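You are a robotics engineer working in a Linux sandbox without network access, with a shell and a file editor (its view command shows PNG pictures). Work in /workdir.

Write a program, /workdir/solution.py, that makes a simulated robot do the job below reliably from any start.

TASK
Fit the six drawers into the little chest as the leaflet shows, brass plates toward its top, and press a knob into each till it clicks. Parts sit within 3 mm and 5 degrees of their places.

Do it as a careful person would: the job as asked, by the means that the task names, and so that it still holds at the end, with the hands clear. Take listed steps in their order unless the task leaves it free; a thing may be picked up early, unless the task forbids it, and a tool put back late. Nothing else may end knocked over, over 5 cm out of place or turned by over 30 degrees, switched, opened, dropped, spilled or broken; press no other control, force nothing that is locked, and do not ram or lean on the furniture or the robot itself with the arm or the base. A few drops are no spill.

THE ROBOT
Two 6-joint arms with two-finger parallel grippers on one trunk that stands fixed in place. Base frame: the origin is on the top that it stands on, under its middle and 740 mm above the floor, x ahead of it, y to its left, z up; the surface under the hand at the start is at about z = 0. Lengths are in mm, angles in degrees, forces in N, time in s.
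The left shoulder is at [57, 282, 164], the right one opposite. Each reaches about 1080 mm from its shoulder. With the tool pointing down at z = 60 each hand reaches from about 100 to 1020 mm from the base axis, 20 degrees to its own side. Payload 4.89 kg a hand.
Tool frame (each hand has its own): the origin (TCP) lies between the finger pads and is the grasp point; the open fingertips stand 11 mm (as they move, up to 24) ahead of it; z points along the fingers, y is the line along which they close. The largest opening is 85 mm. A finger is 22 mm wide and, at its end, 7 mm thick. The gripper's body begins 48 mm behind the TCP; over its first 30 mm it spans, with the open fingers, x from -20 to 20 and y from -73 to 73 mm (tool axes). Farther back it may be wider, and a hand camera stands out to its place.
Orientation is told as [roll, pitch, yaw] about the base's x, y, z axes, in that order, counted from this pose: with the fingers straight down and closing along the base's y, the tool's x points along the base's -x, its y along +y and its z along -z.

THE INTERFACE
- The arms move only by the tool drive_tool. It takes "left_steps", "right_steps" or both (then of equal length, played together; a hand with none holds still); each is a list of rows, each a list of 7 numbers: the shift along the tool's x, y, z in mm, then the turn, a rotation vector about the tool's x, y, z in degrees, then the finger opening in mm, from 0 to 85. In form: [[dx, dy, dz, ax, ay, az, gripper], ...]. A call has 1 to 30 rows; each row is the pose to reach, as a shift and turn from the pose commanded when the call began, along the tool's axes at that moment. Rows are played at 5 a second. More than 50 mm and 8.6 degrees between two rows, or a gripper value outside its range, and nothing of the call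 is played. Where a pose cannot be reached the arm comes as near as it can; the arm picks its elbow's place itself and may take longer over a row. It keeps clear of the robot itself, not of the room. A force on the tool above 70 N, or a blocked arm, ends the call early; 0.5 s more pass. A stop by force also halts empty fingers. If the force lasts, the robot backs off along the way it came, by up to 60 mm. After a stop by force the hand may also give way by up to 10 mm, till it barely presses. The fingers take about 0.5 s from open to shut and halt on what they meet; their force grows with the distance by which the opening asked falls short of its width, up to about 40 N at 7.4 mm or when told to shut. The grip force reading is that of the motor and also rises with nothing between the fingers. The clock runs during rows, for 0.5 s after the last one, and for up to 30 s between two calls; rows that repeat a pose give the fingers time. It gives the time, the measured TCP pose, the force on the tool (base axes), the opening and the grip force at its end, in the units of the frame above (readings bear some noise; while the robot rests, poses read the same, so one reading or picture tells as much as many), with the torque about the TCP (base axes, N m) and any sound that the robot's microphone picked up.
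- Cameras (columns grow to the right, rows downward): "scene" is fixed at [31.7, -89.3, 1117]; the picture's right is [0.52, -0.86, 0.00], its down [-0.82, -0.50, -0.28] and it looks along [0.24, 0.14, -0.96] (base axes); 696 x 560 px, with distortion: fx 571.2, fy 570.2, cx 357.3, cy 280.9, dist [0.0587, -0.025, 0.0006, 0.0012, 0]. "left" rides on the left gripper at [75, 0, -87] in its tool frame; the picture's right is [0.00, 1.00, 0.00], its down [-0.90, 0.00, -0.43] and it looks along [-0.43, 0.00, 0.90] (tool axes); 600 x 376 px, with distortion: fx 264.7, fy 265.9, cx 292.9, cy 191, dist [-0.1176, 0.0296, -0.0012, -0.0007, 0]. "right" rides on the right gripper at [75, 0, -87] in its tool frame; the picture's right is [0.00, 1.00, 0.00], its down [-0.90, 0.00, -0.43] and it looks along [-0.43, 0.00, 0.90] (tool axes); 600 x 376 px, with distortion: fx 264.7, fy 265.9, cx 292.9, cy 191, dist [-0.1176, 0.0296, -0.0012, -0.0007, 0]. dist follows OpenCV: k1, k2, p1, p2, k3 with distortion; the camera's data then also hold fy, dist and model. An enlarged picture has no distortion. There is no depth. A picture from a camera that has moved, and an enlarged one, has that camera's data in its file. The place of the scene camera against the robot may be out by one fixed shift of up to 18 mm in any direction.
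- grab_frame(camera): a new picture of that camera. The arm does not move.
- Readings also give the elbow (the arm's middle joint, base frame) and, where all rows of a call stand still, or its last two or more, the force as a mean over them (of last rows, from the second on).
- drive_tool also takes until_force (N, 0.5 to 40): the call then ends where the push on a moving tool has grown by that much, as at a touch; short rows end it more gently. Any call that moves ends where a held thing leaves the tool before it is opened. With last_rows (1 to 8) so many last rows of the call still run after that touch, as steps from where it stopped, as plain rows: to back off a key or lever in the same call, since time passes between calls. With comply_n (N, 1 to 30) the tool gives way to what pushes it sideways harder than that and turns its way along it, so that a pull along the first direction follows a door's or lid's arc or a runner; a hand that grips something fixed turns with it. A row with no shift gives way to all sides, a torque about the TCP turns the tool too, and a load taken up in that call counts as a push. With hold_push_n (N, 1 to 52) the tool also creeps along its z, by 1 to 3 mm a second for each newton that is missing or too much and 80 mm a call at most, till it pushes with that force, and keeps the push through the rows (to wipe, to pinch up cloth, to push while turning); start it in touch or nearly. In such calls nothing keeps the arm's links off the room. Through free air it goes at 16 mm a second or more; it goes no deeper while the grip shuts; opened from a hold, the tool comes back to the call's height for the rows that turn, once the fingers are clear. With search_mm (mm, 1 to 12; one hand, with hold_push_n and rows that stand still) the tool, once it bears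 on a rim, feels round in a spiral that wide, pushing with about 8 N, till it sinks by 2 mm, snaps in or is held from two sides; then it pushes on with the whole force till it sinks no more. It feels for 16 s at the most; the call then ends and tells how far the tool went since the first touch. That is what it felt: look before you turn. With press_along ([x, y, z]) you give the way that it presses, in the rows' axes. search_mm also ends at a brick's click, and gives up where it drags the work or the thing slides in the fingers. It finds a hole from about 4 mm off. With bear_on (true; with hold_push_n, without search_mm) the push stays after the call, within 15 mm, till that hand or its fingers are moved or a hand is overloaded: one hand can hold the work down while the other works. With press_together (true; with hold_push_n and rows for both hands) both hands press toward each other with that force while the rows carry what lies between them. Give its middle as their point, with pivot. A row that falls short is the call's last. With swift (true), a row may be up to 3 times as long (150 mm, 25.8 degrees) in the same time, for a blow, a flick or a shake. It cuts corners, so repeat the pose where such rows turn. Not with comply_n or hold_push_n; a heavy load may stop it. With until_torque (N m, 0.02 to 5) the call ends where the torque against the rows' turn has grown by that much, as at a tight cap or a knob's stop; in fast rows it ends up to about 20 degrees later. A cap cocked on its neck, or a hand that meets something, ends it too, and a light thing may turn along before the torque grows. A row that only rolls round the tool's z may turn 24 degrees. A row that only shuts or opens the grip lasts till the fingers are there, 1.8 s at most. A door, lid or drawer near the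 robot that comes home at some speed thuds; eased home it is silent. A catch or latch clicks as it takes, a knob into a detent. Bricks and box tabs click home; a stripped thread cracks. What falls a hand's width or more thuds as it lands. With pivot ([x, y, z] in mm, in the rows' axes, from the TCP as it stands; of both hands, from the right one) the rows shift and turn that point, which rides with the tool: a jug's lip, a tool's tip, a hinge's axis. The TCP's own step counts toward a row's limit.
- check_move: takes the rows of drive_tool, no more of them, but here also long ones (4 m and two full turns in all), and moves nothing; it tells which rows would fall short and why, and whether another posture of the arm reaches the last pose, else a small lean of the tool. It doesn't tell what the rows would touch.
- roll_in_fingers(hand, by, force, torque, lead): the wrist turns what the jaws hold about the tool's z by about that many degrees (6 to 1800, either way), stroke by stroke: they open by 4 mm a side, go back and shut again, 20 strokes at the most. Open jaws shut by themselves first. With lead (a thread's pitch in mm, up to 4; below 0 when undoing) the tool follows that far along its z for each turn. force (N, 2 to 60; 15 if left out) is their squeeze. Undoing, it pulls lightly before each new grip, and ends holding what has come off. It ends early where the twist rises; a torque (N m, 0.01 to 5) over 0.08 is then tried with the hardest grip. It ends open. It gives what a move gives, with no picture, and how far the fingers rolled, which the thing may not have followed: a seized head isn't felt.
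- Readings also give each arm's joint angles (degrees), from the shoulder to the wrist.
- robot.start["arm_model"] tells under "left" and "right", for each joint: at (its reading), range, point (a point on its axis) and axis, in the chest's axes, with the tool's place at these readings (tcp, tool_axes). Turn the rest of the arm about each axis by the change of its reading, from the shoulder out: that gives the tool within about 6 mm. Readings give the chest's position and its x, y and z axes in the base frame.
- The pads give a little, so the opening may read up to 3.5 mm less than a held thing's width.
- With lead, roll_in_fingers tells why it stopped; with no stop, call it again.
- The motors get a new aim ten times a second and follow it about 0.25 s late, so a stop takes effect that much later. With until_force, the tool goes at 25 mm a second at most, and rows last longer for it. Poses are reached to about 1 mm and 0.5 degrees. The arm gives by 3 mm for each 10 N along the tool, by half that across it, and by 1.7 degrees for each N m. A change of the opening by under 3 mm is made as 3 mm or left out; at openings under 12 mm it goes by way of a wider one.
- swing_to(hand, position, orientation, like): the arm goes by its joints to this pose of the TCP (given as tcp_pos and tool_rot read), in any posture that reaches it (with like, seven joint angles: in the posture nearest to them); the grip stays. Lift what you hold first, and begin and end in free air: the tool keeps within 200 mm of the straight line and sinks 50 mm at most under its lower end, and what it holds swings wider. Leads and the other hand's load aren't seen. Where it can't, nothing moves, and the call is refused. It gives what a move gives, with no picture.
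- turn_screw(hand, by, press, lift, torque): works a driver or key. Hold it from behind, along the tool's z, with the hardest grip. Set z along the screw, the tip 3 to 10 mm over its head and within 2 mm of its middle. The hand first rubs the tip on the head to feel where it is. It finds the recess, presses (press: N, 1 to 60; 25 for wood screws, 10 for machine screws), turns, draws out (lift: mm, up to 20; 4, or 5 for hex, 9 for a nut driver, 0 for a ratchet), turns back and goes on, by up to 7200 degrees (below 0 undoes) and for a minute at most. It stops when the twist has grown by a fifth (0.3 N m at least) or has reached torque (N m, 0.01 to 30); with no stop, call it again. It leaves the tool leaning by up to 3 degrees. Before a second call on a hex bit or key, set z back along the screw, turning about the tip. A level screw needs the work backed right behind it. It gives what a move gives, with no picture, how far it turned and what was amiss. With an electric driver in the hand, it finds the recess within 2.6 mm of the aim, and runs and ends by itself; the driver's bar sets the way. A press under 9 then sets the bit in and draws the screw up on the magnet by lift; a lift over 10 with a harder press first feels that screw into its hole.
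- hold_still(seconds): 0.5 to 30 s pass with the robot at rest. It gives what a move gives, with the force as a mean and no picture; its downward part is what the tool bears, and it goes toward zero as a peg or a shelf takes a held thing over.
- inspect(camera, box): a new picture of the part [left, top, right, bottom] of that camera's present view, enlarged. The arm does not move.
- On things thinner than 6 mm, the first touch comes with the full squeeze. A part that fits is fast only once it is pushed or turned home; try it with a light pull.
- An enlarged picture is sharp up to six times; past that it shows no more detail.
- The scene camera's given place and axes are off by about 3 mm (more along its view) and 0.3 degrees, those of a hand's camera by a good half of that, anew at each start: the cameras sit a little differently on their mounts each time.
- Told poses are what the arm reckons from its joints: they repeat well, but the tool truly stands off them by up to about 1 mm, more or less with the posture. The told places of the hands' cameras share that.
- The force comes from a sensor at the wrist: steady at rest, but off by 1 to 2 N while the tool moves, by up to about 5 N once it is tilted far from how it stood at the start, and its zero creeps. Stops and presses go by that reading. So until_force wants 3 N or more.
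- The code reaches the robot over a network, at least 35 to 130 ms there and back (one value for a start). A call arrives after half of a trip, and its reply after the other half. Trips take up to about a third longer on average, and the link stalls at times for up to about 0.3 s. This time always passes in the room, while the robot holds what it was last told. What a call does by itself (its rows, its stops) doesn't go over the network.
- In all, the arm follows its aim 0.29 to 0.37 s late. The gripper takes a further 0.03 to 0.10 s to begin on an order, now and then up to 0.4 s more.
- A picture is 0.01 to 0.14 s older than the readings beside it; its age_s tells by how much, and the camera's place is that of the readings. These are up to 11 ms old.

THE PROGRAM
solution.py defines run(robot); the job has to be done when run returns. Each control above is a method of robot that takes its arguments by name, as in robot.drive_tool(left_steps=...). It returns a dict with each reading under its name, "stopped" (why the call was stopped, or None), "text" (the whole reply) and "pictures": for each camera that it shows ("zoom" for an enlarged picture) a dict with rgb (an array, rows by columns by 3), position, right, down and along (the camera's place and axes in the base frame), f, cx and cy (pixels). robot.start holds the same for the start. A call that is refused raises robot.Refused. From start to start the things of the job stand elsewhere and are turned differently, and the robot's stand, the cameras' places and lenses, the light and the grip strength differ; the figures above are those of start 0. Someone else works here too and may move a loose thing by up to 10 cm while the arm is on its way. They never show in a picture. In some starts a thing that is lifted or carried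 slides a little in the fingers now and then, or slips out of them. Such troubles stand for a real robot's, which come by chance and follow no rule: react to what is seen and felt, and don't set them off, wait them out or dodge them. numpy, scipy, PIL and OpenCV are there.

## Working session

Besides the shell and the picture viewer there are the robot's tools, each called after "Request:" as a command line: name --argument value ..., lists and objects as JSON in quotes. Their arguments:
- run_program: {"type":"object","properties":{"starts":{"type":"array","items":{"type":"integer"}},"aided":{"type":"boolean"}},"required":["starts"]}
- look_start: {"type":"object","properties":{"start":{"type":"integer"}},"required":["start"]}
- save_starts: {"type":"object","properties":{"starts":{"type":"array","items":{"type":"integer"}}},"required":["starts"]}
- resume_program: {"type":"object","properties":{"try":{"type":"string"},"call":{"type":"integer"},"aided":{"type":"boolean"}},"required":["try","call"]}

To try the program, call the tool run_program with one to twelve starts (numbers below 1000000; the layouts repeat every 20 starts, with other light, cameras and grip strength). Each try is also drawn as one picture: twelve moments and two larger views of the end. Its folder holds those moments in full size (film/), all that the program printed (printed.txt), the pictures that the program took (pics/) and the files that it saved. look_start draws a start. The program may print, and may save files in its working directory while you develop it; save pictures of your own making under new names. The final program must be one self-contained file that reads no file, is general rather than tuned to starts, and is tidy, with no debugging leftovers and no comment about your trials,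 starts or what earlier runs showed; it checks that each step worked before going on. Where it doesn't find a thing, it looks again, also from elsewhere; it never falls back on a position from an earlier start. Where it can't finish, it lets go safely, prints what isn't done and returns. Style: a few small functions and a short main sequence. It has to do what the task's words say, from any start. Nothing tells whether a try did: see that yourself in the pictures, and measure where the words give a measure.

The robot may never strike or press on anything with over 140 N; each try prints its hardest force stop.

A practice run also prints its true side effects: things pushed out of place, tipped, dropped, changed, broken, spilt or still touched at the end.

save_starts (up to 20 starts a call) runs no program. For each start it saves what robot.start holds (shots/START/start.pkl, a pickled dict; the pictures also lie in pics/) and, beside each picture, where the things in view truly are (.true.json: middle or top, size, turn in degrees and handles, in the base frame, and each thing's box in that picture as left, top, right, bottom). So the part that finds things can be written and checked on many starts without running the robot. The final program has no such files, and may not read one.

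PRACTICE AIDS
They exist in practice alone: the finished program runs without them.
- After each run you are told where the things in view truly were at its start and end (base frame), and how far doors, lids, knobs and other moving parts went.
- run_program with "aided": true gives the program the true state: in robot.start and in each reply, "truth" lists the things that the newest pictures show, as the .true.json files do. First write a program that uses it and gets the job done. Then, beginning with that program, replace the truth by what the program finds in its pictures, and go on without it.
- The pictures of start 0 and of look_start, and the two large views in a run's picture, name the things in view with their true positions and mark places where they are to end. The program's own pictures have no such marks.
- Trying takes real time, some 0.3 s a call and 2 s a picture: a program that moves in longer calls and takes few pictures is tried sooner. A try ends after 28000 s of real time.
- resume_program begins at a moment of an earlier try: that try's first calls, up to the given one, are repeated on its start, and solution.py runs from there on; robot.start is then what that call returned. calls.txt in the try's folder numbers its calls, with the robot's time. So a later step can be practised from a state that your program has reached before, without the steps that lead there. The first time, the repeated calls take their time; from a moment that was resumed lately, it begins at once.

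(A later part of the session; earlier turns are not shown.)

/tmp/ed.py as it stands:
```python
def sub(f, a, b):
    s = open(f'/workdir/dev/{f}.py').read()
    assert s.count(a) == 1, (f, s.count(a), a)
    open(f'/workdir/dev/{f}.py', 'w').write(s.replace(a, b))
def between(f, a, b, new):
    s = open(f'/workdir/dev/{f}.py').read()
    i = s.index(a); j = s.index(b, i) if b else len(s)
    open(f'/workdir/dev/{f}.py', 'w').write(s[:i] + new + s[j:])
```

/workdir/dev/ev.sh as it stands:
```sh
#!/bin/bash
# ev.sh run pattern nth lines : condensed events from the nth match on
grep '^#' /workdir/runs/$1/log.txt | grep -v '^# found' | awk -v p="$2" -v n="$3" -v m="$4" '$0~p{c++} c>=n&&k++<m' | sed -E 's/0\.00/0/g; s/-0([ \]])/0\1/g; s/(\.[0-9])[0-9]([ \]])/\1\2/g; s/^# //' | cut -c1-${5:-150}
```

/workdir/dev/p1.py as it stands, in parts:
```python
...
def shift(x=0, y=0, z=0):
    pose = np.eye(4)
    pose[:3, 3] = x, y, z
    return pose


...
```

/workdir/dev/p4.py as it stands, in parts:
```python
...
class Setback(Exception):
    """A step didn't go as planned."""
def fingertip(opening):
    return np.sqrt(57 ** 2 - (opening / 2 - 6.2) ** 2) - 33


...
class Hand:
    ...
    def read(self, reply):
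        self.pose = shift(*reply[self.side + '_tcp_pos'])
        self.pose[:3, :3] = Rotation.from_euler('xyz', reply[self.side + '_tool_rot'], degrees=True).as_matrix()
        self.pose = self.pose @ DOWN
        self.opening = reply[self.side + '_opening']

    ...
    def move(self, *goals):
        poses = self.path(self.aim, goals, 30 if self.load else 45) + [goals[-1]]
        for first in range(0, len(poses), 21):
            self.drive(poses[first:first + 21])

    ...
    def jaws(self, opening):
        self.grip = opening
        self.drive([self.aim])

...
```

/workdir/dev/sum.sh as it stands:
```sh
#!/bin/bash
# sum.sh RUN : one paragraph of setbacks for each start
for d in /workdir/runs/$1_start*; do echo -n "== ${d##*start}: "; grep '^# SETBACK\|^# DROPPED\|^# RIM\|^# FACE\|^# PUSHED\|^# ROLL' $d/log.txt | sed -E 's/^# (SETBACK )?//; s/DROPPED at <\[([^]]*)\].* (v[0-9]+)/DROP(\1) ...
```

```bash
cd /workdir; dev/sum.sh 016; echo; grep '^#' runs/016_start153/log.txt | grep -v '^# found' | tail -14 | cut -c1-160; echo;  dev/ev.sh 016_start141 DROPPED 3 70 130 | grep -v '^hover\|^hole\|^load'
```

```text
== 141: red slipped v53; PUSHED True True -2 v72; PUSHED True True -0 v75; DROP(265 -175 151)v76; DROP(264 224 147)v83; knob slipped v91; knob is not where it was v129; knob is missing v164x2
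== 142: DROP(295 335 174)v23; DROP(266 -50 142)v60; PUSHED True True -2 v79; DROP(220 414 94)v84
== 143: DROP(379 213 189)v28; DROP(426 -165 189)v67; green slipped v74; DROP(265 -215 116)v92; PUSHED True True -1 v102x2; DROP(289 174 151)v120; PUSHED True True -0 v146; DROP(300 333 133)v147; PUSHED True True -1 v157
== 149: DROP(446 -39 189)v28; DROP(265 -174 177)v68; PUSHED True True -2 v78
== 151: DROP(279 127 179)v26; purple is not where it was v42; purple did not close on the part v51; DROP(391 -95 189)v80; DROP(308 206 136)v121; PUSHED True True -1 v131
== 153: DROP(215 -263 118)v53; PUSHED True True -2 v63; DROP(214 -124 125)v66; DROP(221 315 134)v78; PUSHED True False 9 v87; PUSHED True False 8 v88x9; PUSHED True False 7 v97; PUSHED True False 8 v98x4; PUSHED True False 7 v102x2; PUSHED True False 8 v104; PUSHED True False 7 v105x4; PUSHED True True -2 v122
== 154: DROP(265 -175 99)v57; PUSHED True True -2 v72
== 155: PUSHED True True -1 v57; DROP(272 69 151)v60; PUSHED True True -1 v70; DROP(233 189 137)v73; PUSHED True True -0 v88
== 156: pink is not where it was v36; PUSHED True False -2 v47; DROP(264 -225 125)v68; PUSHED True True -2 v83; DROP(269 95 149)v84; ROLL left <[300 183 45] yaw -0 tilt 0> <[300 133 45] yaw -0 tilt 0> v96; knob could not be gripped where it lay v96; PUSHED True True -0 v116x2
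== 158: DROP(337 -70 188)v33; red slipped v50; RIM 61 v65; RIM 63 v66; DROP(244 -147 177)v73; ROLL right <[222 -264 52] yaw 60 tilt 0> <[266 -288 52] yaw 60 tilt 0> v80; knob could not be gripped where it lay v80; ROLL right <[224 -266 52] yaw 60 tilt 0> <[268 -291 52] yaw 60 tilt 0> v87; knob could not be gripped where it lay v87; PUSHED True True -3 v97; DROP(229 -13 152)v98; PUSHED True True -3 v113; DROP(228 47 149)v114; PUSHED True True -1 v131
== 159: DROP(292 -274 189)v43; PUSHED True False -2 v68; PUSHED True True -2 v77; DROP(218 342 131)v84; knob is missing v115
== 161: DROP(353 -378 189)v56; DROP(276 -171 134)v73; PUSHED True True -2 v87

# hover knob [0.38 0.27 0.36 0.67 -0.70 -0.22] 0.81 v120
# load knob [-0.04 0.33 0.19 -0.00 0.00 -0.00] 0.79 0 5 v121
# hole [0.12 -1.3 0.43 0.00 0.00 0.07] 0.76 v121
# peck 7.5 [-3.8 -0.07 -6.5 -0.05 0.20 -0.08] v121
# peck 7.9 [-3.3 0.28 -7.2 -0.40 0.10 0.18] v121
# peck 7.7 [-4.7 -0.33 -6.2 0.20 0.20 0.35] v121
# peck 7.7 [-3.9 -0.38 -6.6 -0.05 0.20 -0.08] v121
# peck 7.5 [-3.9 0.70 -6.4 -0.05 0.20 -0.08] v121
# peck 7.5 [-2.8 0.21 -7.0 0.10 -0.30 -0.17] v121
# peck 7.6 [-4.7 -0.05 -6.0 -0.05 0.20 -0.08] v121
# peck 7.8 [-1.8 0.21 -8.0 -0.05 0.20 -0.08] v121
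# peck 1.1 [-2.7 -0.50 0.29 0.20 -0.40 -0.17] v121
# seen knob [-0.69 -1.8 2.0 -0.45 -0.28 -0.00] 0.88 v122
# PUSHED True True -2.4 v122
```

```bash
cd /workdir; dev/ev.sh 016_start153 DROPPED 3 22 150;  dev/ev.sh 016_start153 "PUSHED True False 7" 6 22 150 | cut -c1-120; echo; dev/ev.sh 016_start141 DROPPED 2 60 130 | grep -v '^hover\|^hole\|^load'
```

```text
DROPPED at <[221.9 315.3 134.5] yaw -30 tilt 15>v  v78
SETBACK knob dropped v78
examine knob [219.3 381.6 30.0] 2 <[220.7 382.3 37.8] tilt 17 to -43 xz -0.28> 0.73 v84
plan knob left 20 0 10 <[225.9 374.8 54.8] yaw -252 tilt 17>v <[219.7 135.7 129.4] yaw -30 tilt 0> <[223.2 133.7 110.6 0 0 180.0]> v84
hover knob [2.0 -1.2 0.13 0.47 -1.5 0.35] 0.63 v85
load knob [-0.20 0.09 0.61 -0 -0 0] 0.52 0 5 v86
hole [1.2 -0.74 0.48 0 0 0.03] 0.98 v86
peck -2.2 [-0.34 0.23 2.2 -0.10 -0.10 -0.12] v86
pressed False [0.03 -0.91 9.4 -0.10 -0.10 -0.12] v86
seen knob [-1.8 -0.18 -2.2 0.20 -0.73 0] 0.80 v87
PUSHED True False 9.8 v87
seen knob [-1.7 -0.10 -1.0 0.16 -0.48 0] 0.85 v88
PUSHED True False 8.7 v88
seen knob [-1.6 -0.40 -1.1 0.11 -0.55 -0] 0.86 v89
PUSHED True False 8.8 v89
seen knob [-1.6 -0.14 -1.1 0.17 -0.53 0] 0.84 v90
PUSHED True False 8.9 v90
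seen knob [-1.6 -0.51 -0.57 0.17 -0.51 -0] 0.85 v91
PUSHED True False 8.2 v91
seen knob [-1.3 -0.63 -0.68 0.13 -0.55 -0] 0.84 v92
PUSHED True False 8.3 v92
seen knob [-1.4 -0.41 -1.0 0.19 -0.53 0] 0.86 v93
PUSHED True False 7.8 v107
seen knob [-0.92 -0.52 -0.26 0.08 -0.59 0] 0.86 v108
PUSHED True False 7.8 v108
seen knob [-0.93 -0.78 -0.08 0.10 -0.56 0] 0.87 v109
plan knob left 20 0 0 <[222.1 132.9 126.9] yaw -30 tilt 1> <[276.5 135.0 126.9] yaw -30 tilt 0> <[276.5 135.0 110.6 0 0 
hover knob [-0.38 -0.08 0 0.01 -0.06 0.05] 0.83 v110
load knob [0.08 0.04 -0.81 0 0 0] 0.54 0 5 v111
hole [0.88 -1.8 0.13 0 0 0.25] 0.98 v111
peck -1.1 [0.07 0.14 1.1 -0.10 -0.30 0] v111
pressed False [-1.0 0.07 7.5 0 -0.20 0] v111
examine knob [278.3 132.5 106.3] 2 <[280.0 131.5 103.6] yaw -178 tilt 0> 0.81 v113
examine knob [278.3 132.5 106.3] 3 <[280.0 131.4 103.5] yaw 0 tilt 0> 0.80 v114
plan knob left 20 135.0 30 <[269.4 131.3 121.7] yaw 0 tilt 45>v <[395.5 353.5 36.0] yaw 60 tilt 45>v <[386.3 337.7 25.5]
hover knob [-0.01 0.47 0.01 0.22 -0.64 -0.31] 0.85 v115
load knob [0.16 0.50 -0.27 -0 0 0] 0.90 0 5 v116
examine knob [386.3 337.8 29.6] 2 <[384.6 343.8 27.0] tilt 64 to -135 xz -0.89> 0.77 v118
examine knob [386.3 337.8 29.6] 3 <[384.6 343.6 26.9] tilt 66 to -134 xz 0.89> 0.79 v119
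plan knob left 20 -30.0 10 <[379.2 338.0 44.5] yaw -134 tilt 36>v <[265.4 141.5 124.9] yaw -30 tilt 30>v <[276.5 135.0 1
hover knob [0.38 0.27 0.36 0.67 -0.70 -0.22] 0.81 v120
load knob [-0.04 0.33 0.19 -0 0 -0] 0.79 0 5 v121
hole [0.12 -1.3 0.43 0 0 0.07] 0.76 v121
peck 7.5 [-3.8 -0.07 -6.5 -0.05 0.20 -0.08] v121

DROPPED at <[264.7 224.6 147.7] yaw -30 tilt 0>  v83
SETBACK knob dropped v83
examine knob [315.1 303.4 30.0] 2 <[309.5 303.1 25.9] tilt 92 to -171 xz -1.00> 0.73 v89
examine knob [315.1 303.4 30.0] 3 <[309.6 303.1 26.1] tilt 90 to -171 xz 1.00> 0.74 v90
plan knob left 20 0 0 <[266.7 294.5 57.6] yaw -0 tilt 0> <[273.7 24.8 126.6] yaw -30 tilt 0> <[273.7 24.8 110.3 0 0 -30.1]> v90
SETBACK knob a part slipped out of the fingers v91
examine knob [316.5 301.6 30.0] 2 <[312.3 301.9 34.8] tilt 49 to 99 xz 0.75> 0.47 v97
examine knob [316.5 301.6 30.0] 3 <[317.5 301.5 26.6] tilt 92 to 61 xz -1.00> 0.47 v98
examine knob [316.5 301.6 30.0] 4 <[315.0 300.6 28.6] tilt 84 to -151 xz 0.99> 0.52 v99
examine knob [304.9 283.2 30.0] 2 <[313.4 303.0 29.0] tilt 89 to 86 xz 1.00> 0.50 v101
examine knob [304.9 283.2 30.0] 3 <[312.0 300.4 31.8] tilt 67 to 77 xz 0.92> 0.42 v102
examine knob [304.9 283.2 30.0] 4 <[312.1 298.5 32.4] tilt 94 to 87 xz -1.00> 0.40 v103
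plan knob left 20 90.0 0 <[315.0 300.6 45.0] yaw 29 tilt 0> <[407.6 377.0 41.6] yaw 60 tilt 0> <[407.6 377.0 25.3] tilt 90 to -120
SETBACK knob a part is not where it was v129
examine knob [316.0 301.3 30.0] 2 <[312.3 300.7 34.8] tilt 59 to 102 xz 0.85> 0.48 v135
examine knob [316.0 301.3 30.0] 3 <[313.1 303.4 30.1] tilt 89 to 86 xz -1.00> 0.49 v136
examine knob [316.0 301.3 30.0] 4 <[315.6 304.3 31.5] tilt 94 to 67 xz -1.00> 0.48 v137
plan knob left 20 5.0 0 <[268.2 363.8 57.6] yaw -30 tilt 5>v <[274.9 24.1 126.6] yaw -30 tilt 5>v <[273.7 24.8 110.3 0 0 -0.14]> v
peck 1.3 [0.43 -0.70 -1.2 0 -0.10 -0.04] v164
pressed True [-1.00 -0.06 4.8 0 -0.20 -0.04] v164
SETBACK knob a part is missing v164
examine knob [317.2 302.1 30.0] 2 <[316.8 298.7 24.2] tilt 87 to 59 xz 1.00> 0.46 v170
examine knob [317.2 302.1 30.0] 3 <[311.9 300.6 32.3] tilt 63 to 78 xz -0.89> 0.44 v171
examine knob [317.2 302.1 30.0] 4 <[316.0 299.9 30.1] tilt 95 to -125 xz 0.99> 0.46 v172
SETBACK knob a part is missing v197
examine knob [317.1 302.5 30.0] 2 <[312.4 300.6 34.6] tilt 63 to 99 xz 0.89> 0.50 v203
examine knob [317.1 302.5 30.0] 3 <[313.0 302.7 28.5] tilt 92 to 86 xz 1.00> 0.47 v204
examine knob [317.1 302.5 30.0] 4 <[315.4 303.3 28.3] tilt 92 to 59 xz 1.00> 0.46 v205
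examine knob [306.6 282.4 30.0] 2 <[317.4 299.1 23.7] tilt 86 to 61 xz -1.00> 0.45 v207
examine knob [306.6 282.4 30.0] 3 <[312.3 300.5 32.9] tilt 66 to 78 xz 0.91> 0.44 v208
examine knob [306.6 282.4 30.0] 4 <[312.2 298.3 32.7] tilt 95 to 86 xz 1.00> 0.39 v209
```

View /workdir/runs/016_start159/film.png

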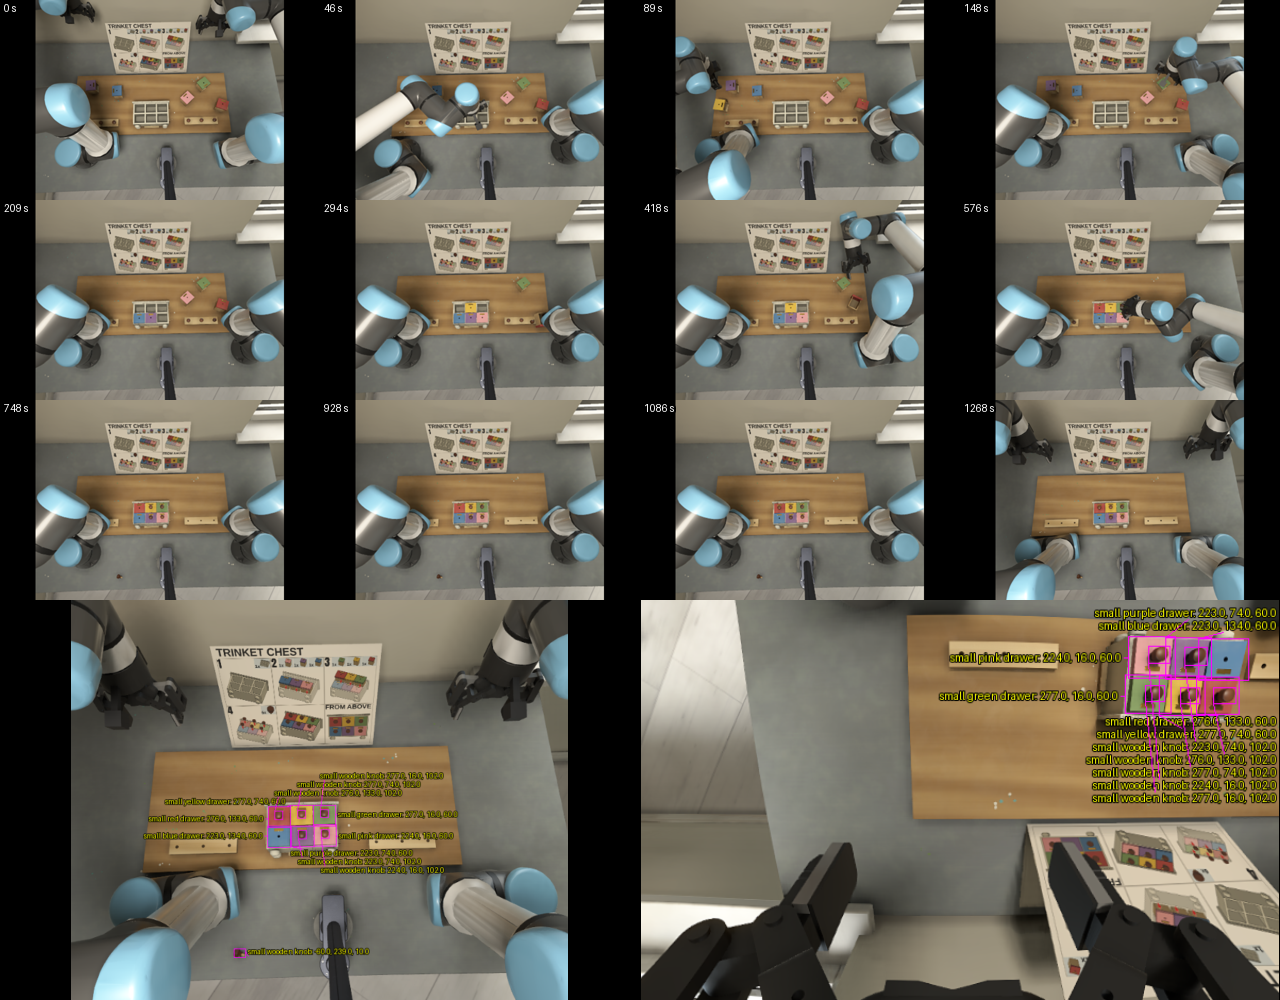

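```bash
cd /workdir; cat > /tmp/e7.py <<'E'
exec(open('/workdir/dev/ed.py').read())
between('p5','''    part.clicked = hand.clicks > clicks
    part.pressed''','''    return hand


def push_clear''','''    proud = hand.pose[2, 3] - top - fingertip(0) - home[2, 3]
    part.clicked, part.pressed = hand.clicks > clicks, firm and abs(proud) < 1.2
    hand.move(shift(z=55) @ touch)
    hand.jaws(50)
    if proud > 3.5:
        raise Setback('a part would not go home')
''')
E
python3 /tmp/e7.py; sed -n 283,312p dev/p5.py; cat dev/p1.py dev/p2.py dev/p3.py dev/p4.py dev/p5.py | grep -v "^ *note" | awk 'length>120' | wc -l; grep -h "^# PUSHED True False" runs/01[3-6]*/log.txt | grep -v "False [789]"
```

```text
@cache
def grips(shape):
    # where on the part, how far the fingertips go beyond, offset toward the camera, widths by yaw, leans, cost
    front, head = {0: 57, 90: 51, 180: 57, 270: 51}, dict.fromkeys(range(0, 360, 30), 20)
    kinds = ([(shift(z=-5), 9, 0, front, range(-110, 111, 5), 0),
              (shift(z=-5), 3.5, 0, front, range(-30, 31, 5), 40),
              (shift(z=-58), 8, 0, {0: 51, 180: 51}, range(90, 271, 5), 40),
              (shift(z=-36) @ turn(x=90), 0, 0, {0: 72, 180: 72}, range(0, 360, 10), 60)] if shape is DRAWER else
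             [(shift(), 7.5, 0, head, range(0, 360, 5), 0),
              (shift(), 5, 4, head, range(0, 360, 5), 10),
              (shift(), 5, -4, head, range(45, 320, 5), 10),
              (shift(), 3.5, 5.5, head, range(45, 320, 5), 30),
              (shift(), 3.5, -5.5, head, range(45, 320, 5), 30),
              (shift(z=-7.5) @ turn(x=90), 4, 0, {0: 28, 180: 28}, range(0, 360, 10), 60)])
    return [Grip(pose, width, np.copysign(round(tilt(pose @ DOWN)), wrap(lean)), cost)
            for place, depth, offset, widths, leans, cost in kinds for yaw, width in widths.items() for lean in leans
            for pose in [place @ tool((0, 0, 0), yaw, lean) @ shift(offset, 0, depth - fingertip(width))]]


def slant_cost(pose, shape):
    """How awkward the slant of a tool pose is. The fingers have to close nearly level."""
    if pose[2, 2] > -0.45 or abs(pose[2, 1]) > (0.4 if shape.round else 0.7):
        return np.inf
    return tilt(pose @ DOWN) * (1 + tilt(pose @ DOWN) / 90)


def strain(hand, pose):
    """How awkward a tool pose is for this arm."""
    twist, radius = abs(hand.yaw(pose) - hand.heading(pose)), hand.radius(pose)
    if twist > 170 or radius < 205:
15
# PUSHED True False 0.03 v146
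# PUSHED True False 0.53 v154
# PUSHED True False 0.46 v164
# PUSHED True False 0.06 v174
# PUSHED True False -0.57 v86
# PUSHED True False -0.49 v100
# PUSHED True False -0.23 v110
# PUSHED True False -0.00 v127
# PUSHED True False 0.28 v135
# PUSHED True False 0.06 v152
# PUSHED True False 0.19 v110
# PUSHED True False -0.27 v131
# PUSHED True False 0.19 v207
# PUSHED True False 0.20 v69
# PUSHED True False 0.53 v80
# PUSHED True False 0.02 v90
# PUSHED True False 0.08 v100
# PUSHED True False -0.25 v69
# PUSHED True False -0.30 v77
# PUSHED True False -1.4 v99
# PUSHED True False -0.06 v114
# PUSHED True False -0.30 v124
# PUSHED True False 0.12 v89
# PUSHED True False 0.69 v97
# PUSHED True False 0.58 v107
# PUSHED True False 0.09 v121
# PUSHED True False 0.04 v134
# PUSHED True False 2.3 v108
# PUSHED True False -2.3 v68
# PUSHED True False -1.9 v97
# PUSHED True False -2.2 v47
# PUSHED True False -2.6 v68
```

```bash
cd /workdir; cat > dev/final.sh <<'E'
#!/bin/bash
cd /workdir; cat dev/p1.py dev/p2.py dev/p3.py dev/p4.py dev/p5.py | grep -v '^ *note\(_drive\|_view\)\?(' > solution.py
python3 -c "import ast;ast.parse(open('solution.py').read())"; python3 -m pyflakes solution.py 2>/dev/null; wc -l solution.py; grep -n note solution.py
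E
chmod +x dev/final.sh; dev/final.sh; awk 'length>120{print FILENAME": "FNR": "$0}' solution.py; python3 - <<'E'
import ast
t=ast.parse(open('/workdir/solution.py').read())
print([n.name for n in ast.walk(t) if isinstance(n,(ast.FunctionDef,ast.ClassDef)) and not ast.get_docstring(n)])
print(sorted([(n.end_lineno-n.lineno+1,n.name) for n in ast.walk(t) if isinstance(n,ast.FunctionDef)])[-14:])
import collections,re
src=open('/workdir/solution.py').read()
names=[n.name for n in ast.walk(t) if isinstance(n,(ast.FunctionDef,ast.ClassDef))]+[x.id for n in t.body if isinstance(n,ast.Assign) for tg in n.targets for x in ast.walk(tg) if isinstance(x,ast.Name)]
print([n for n in names if len(re.findall(r'\b'+n+r'\b',src))<2])
E
```

```text
1382 solution.py
solution.py: 410:     _, _, patches, _ = cv2.connectedComponentsWithStats(cv2.morphologyEx(np.uint8(paint), cv2.MORPH_CLOSE, np.ones((7, 7))))
solution.py: 416:             across, down = (np.arange(-0.35, 0.36, 0.05) + cell[axis, 3] / pitch for axis, pitch in ((0, 53.5), (1, 59.5)))
solution.py: 515:     fits = [rated(guess, cuts, (4, 2) if shape is DRAWER else (2, 1), False) for guess in guesses[:20 if shape.round else 5]]
solution.py: 517:              for pose, _ in sorted(fits, key=lambda fit: -fit[1])[:2] for half_turn in np.r_[[[0, 0, 0]], 180 * np.eye(3)]]
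solution.py: 637:         poses = max((self.path(self.aim, goals, 2000, swing) for swing in (25, 50, 100)), key=lambda poses: len(poses) <= 30)
solution.py: 755:         return min([points[:, 2].min()] + [gap_to(points, pose, piece) - margin for pose, piece, margin in self.obstacles(but)])
solution.py: 862:     chest, error, share = refine_chest(views, rough, CELLS, (4, 4, 0.3, 0, 0, 2, 3, 3, 3, 0.3, 0.3, 0.3), (7, 4, 2, 1, 1))
solution.py: 896:             if least < share < 2.5 and point[0] < bench.sheet[0, 3] + 120 and not printed and (height < RIM_Z or over_chest):
solution.py: 925:             if fit > (0.72 if colour == 'knob' else 0.8) and (len(views) > 2 or tilt(pose) < 4) or len(views) > 2 and fit == 0:
solution.py: 1021:                 ways += [(cost + strain(hand, grasp) + bench.chance.uniform(0, whim), later, hand, grip) for hand in bench.hands]
solution.py: 1112:                 if (all(strain(hand, pose) < np.inf and bench.clearance(hand.points(pose, 0), part) > 1 for pose in poses)
solution.py: 1113:                         and bench.take(hand).reaches(bench.route(hand, [hand.aim, first]) + bench.route(hand, [last, hand.rest]))):
solution.py: 1155:     spread, pitches = ((0.5, 0.5, 4, 0, 0, 0), [0]) if part.shape is KNOB else ((3, 1, 3, 1, 3, 1), [0, 12, -12, 25, -25])
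solution.py: 1363:         drawer = fit(bench, colour, bench.chest @ cell @ DRAWER_IN_CELL, lambda hand, _: insert_drawer(bench, hand, cell))
solution.py: 1369:         if not fit(bench, 'knob', drawer.pose @ KNOB_IN_DRAWER, lambda hand, goal: insert_knob(bench, hand, goal, drawer)):
['shift', 'step', 'six_of', 'carry', 'placed_at', 'level', 'bearing', 'tilt', 'wrap', 'block', 'tints_of', 'fill', 'sample', 'shape_of', 'from_front', 'paint_mask', 'centroid', 'meeting_point', 'fingertip', 'finger_pieces', 'hand_points', 'camera_of', 'Hand', 'Part', 'part_points', 'calibrate', 'Grip', 'grips', 'pick_up', 'let_go', 'set_down', 'insert_drawer', 'insert_knob', 'has_entered', 'is_home', 'push_clear', 'assemble', 'run', 'points', 'project', 'ray', 'at_height', 'masking', 'glare', 'shade', 'tints', 'misses', 'features', 'pose_in', 'pose_in', 'features', 'rated', '__init__', 'read', 'radius', 'rows', 'reaches', 'move', 'jaws', 'picture', 'shape', 'pieces', '__init__', 'clearance', 'fitted_knobs', 'lacks', 'nearest_hands', 'park', 'residuals', 'misfit', 'ys', 'numbers', 'shows']
[(16, 'insert_drawer'), (16, 'moves'), (17, 'examine'), (17, 'refine'), (17, 'route'), (17, 'spot_chest'), (18, 'pick_up'), (19, 'new_parts'), (20, 'drive'), (21, 'sweeps'), (23, 'solve_pose'), (24, 'fit'), (26, 'read_panel'), (27, 'fit_edges')]
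[]
```

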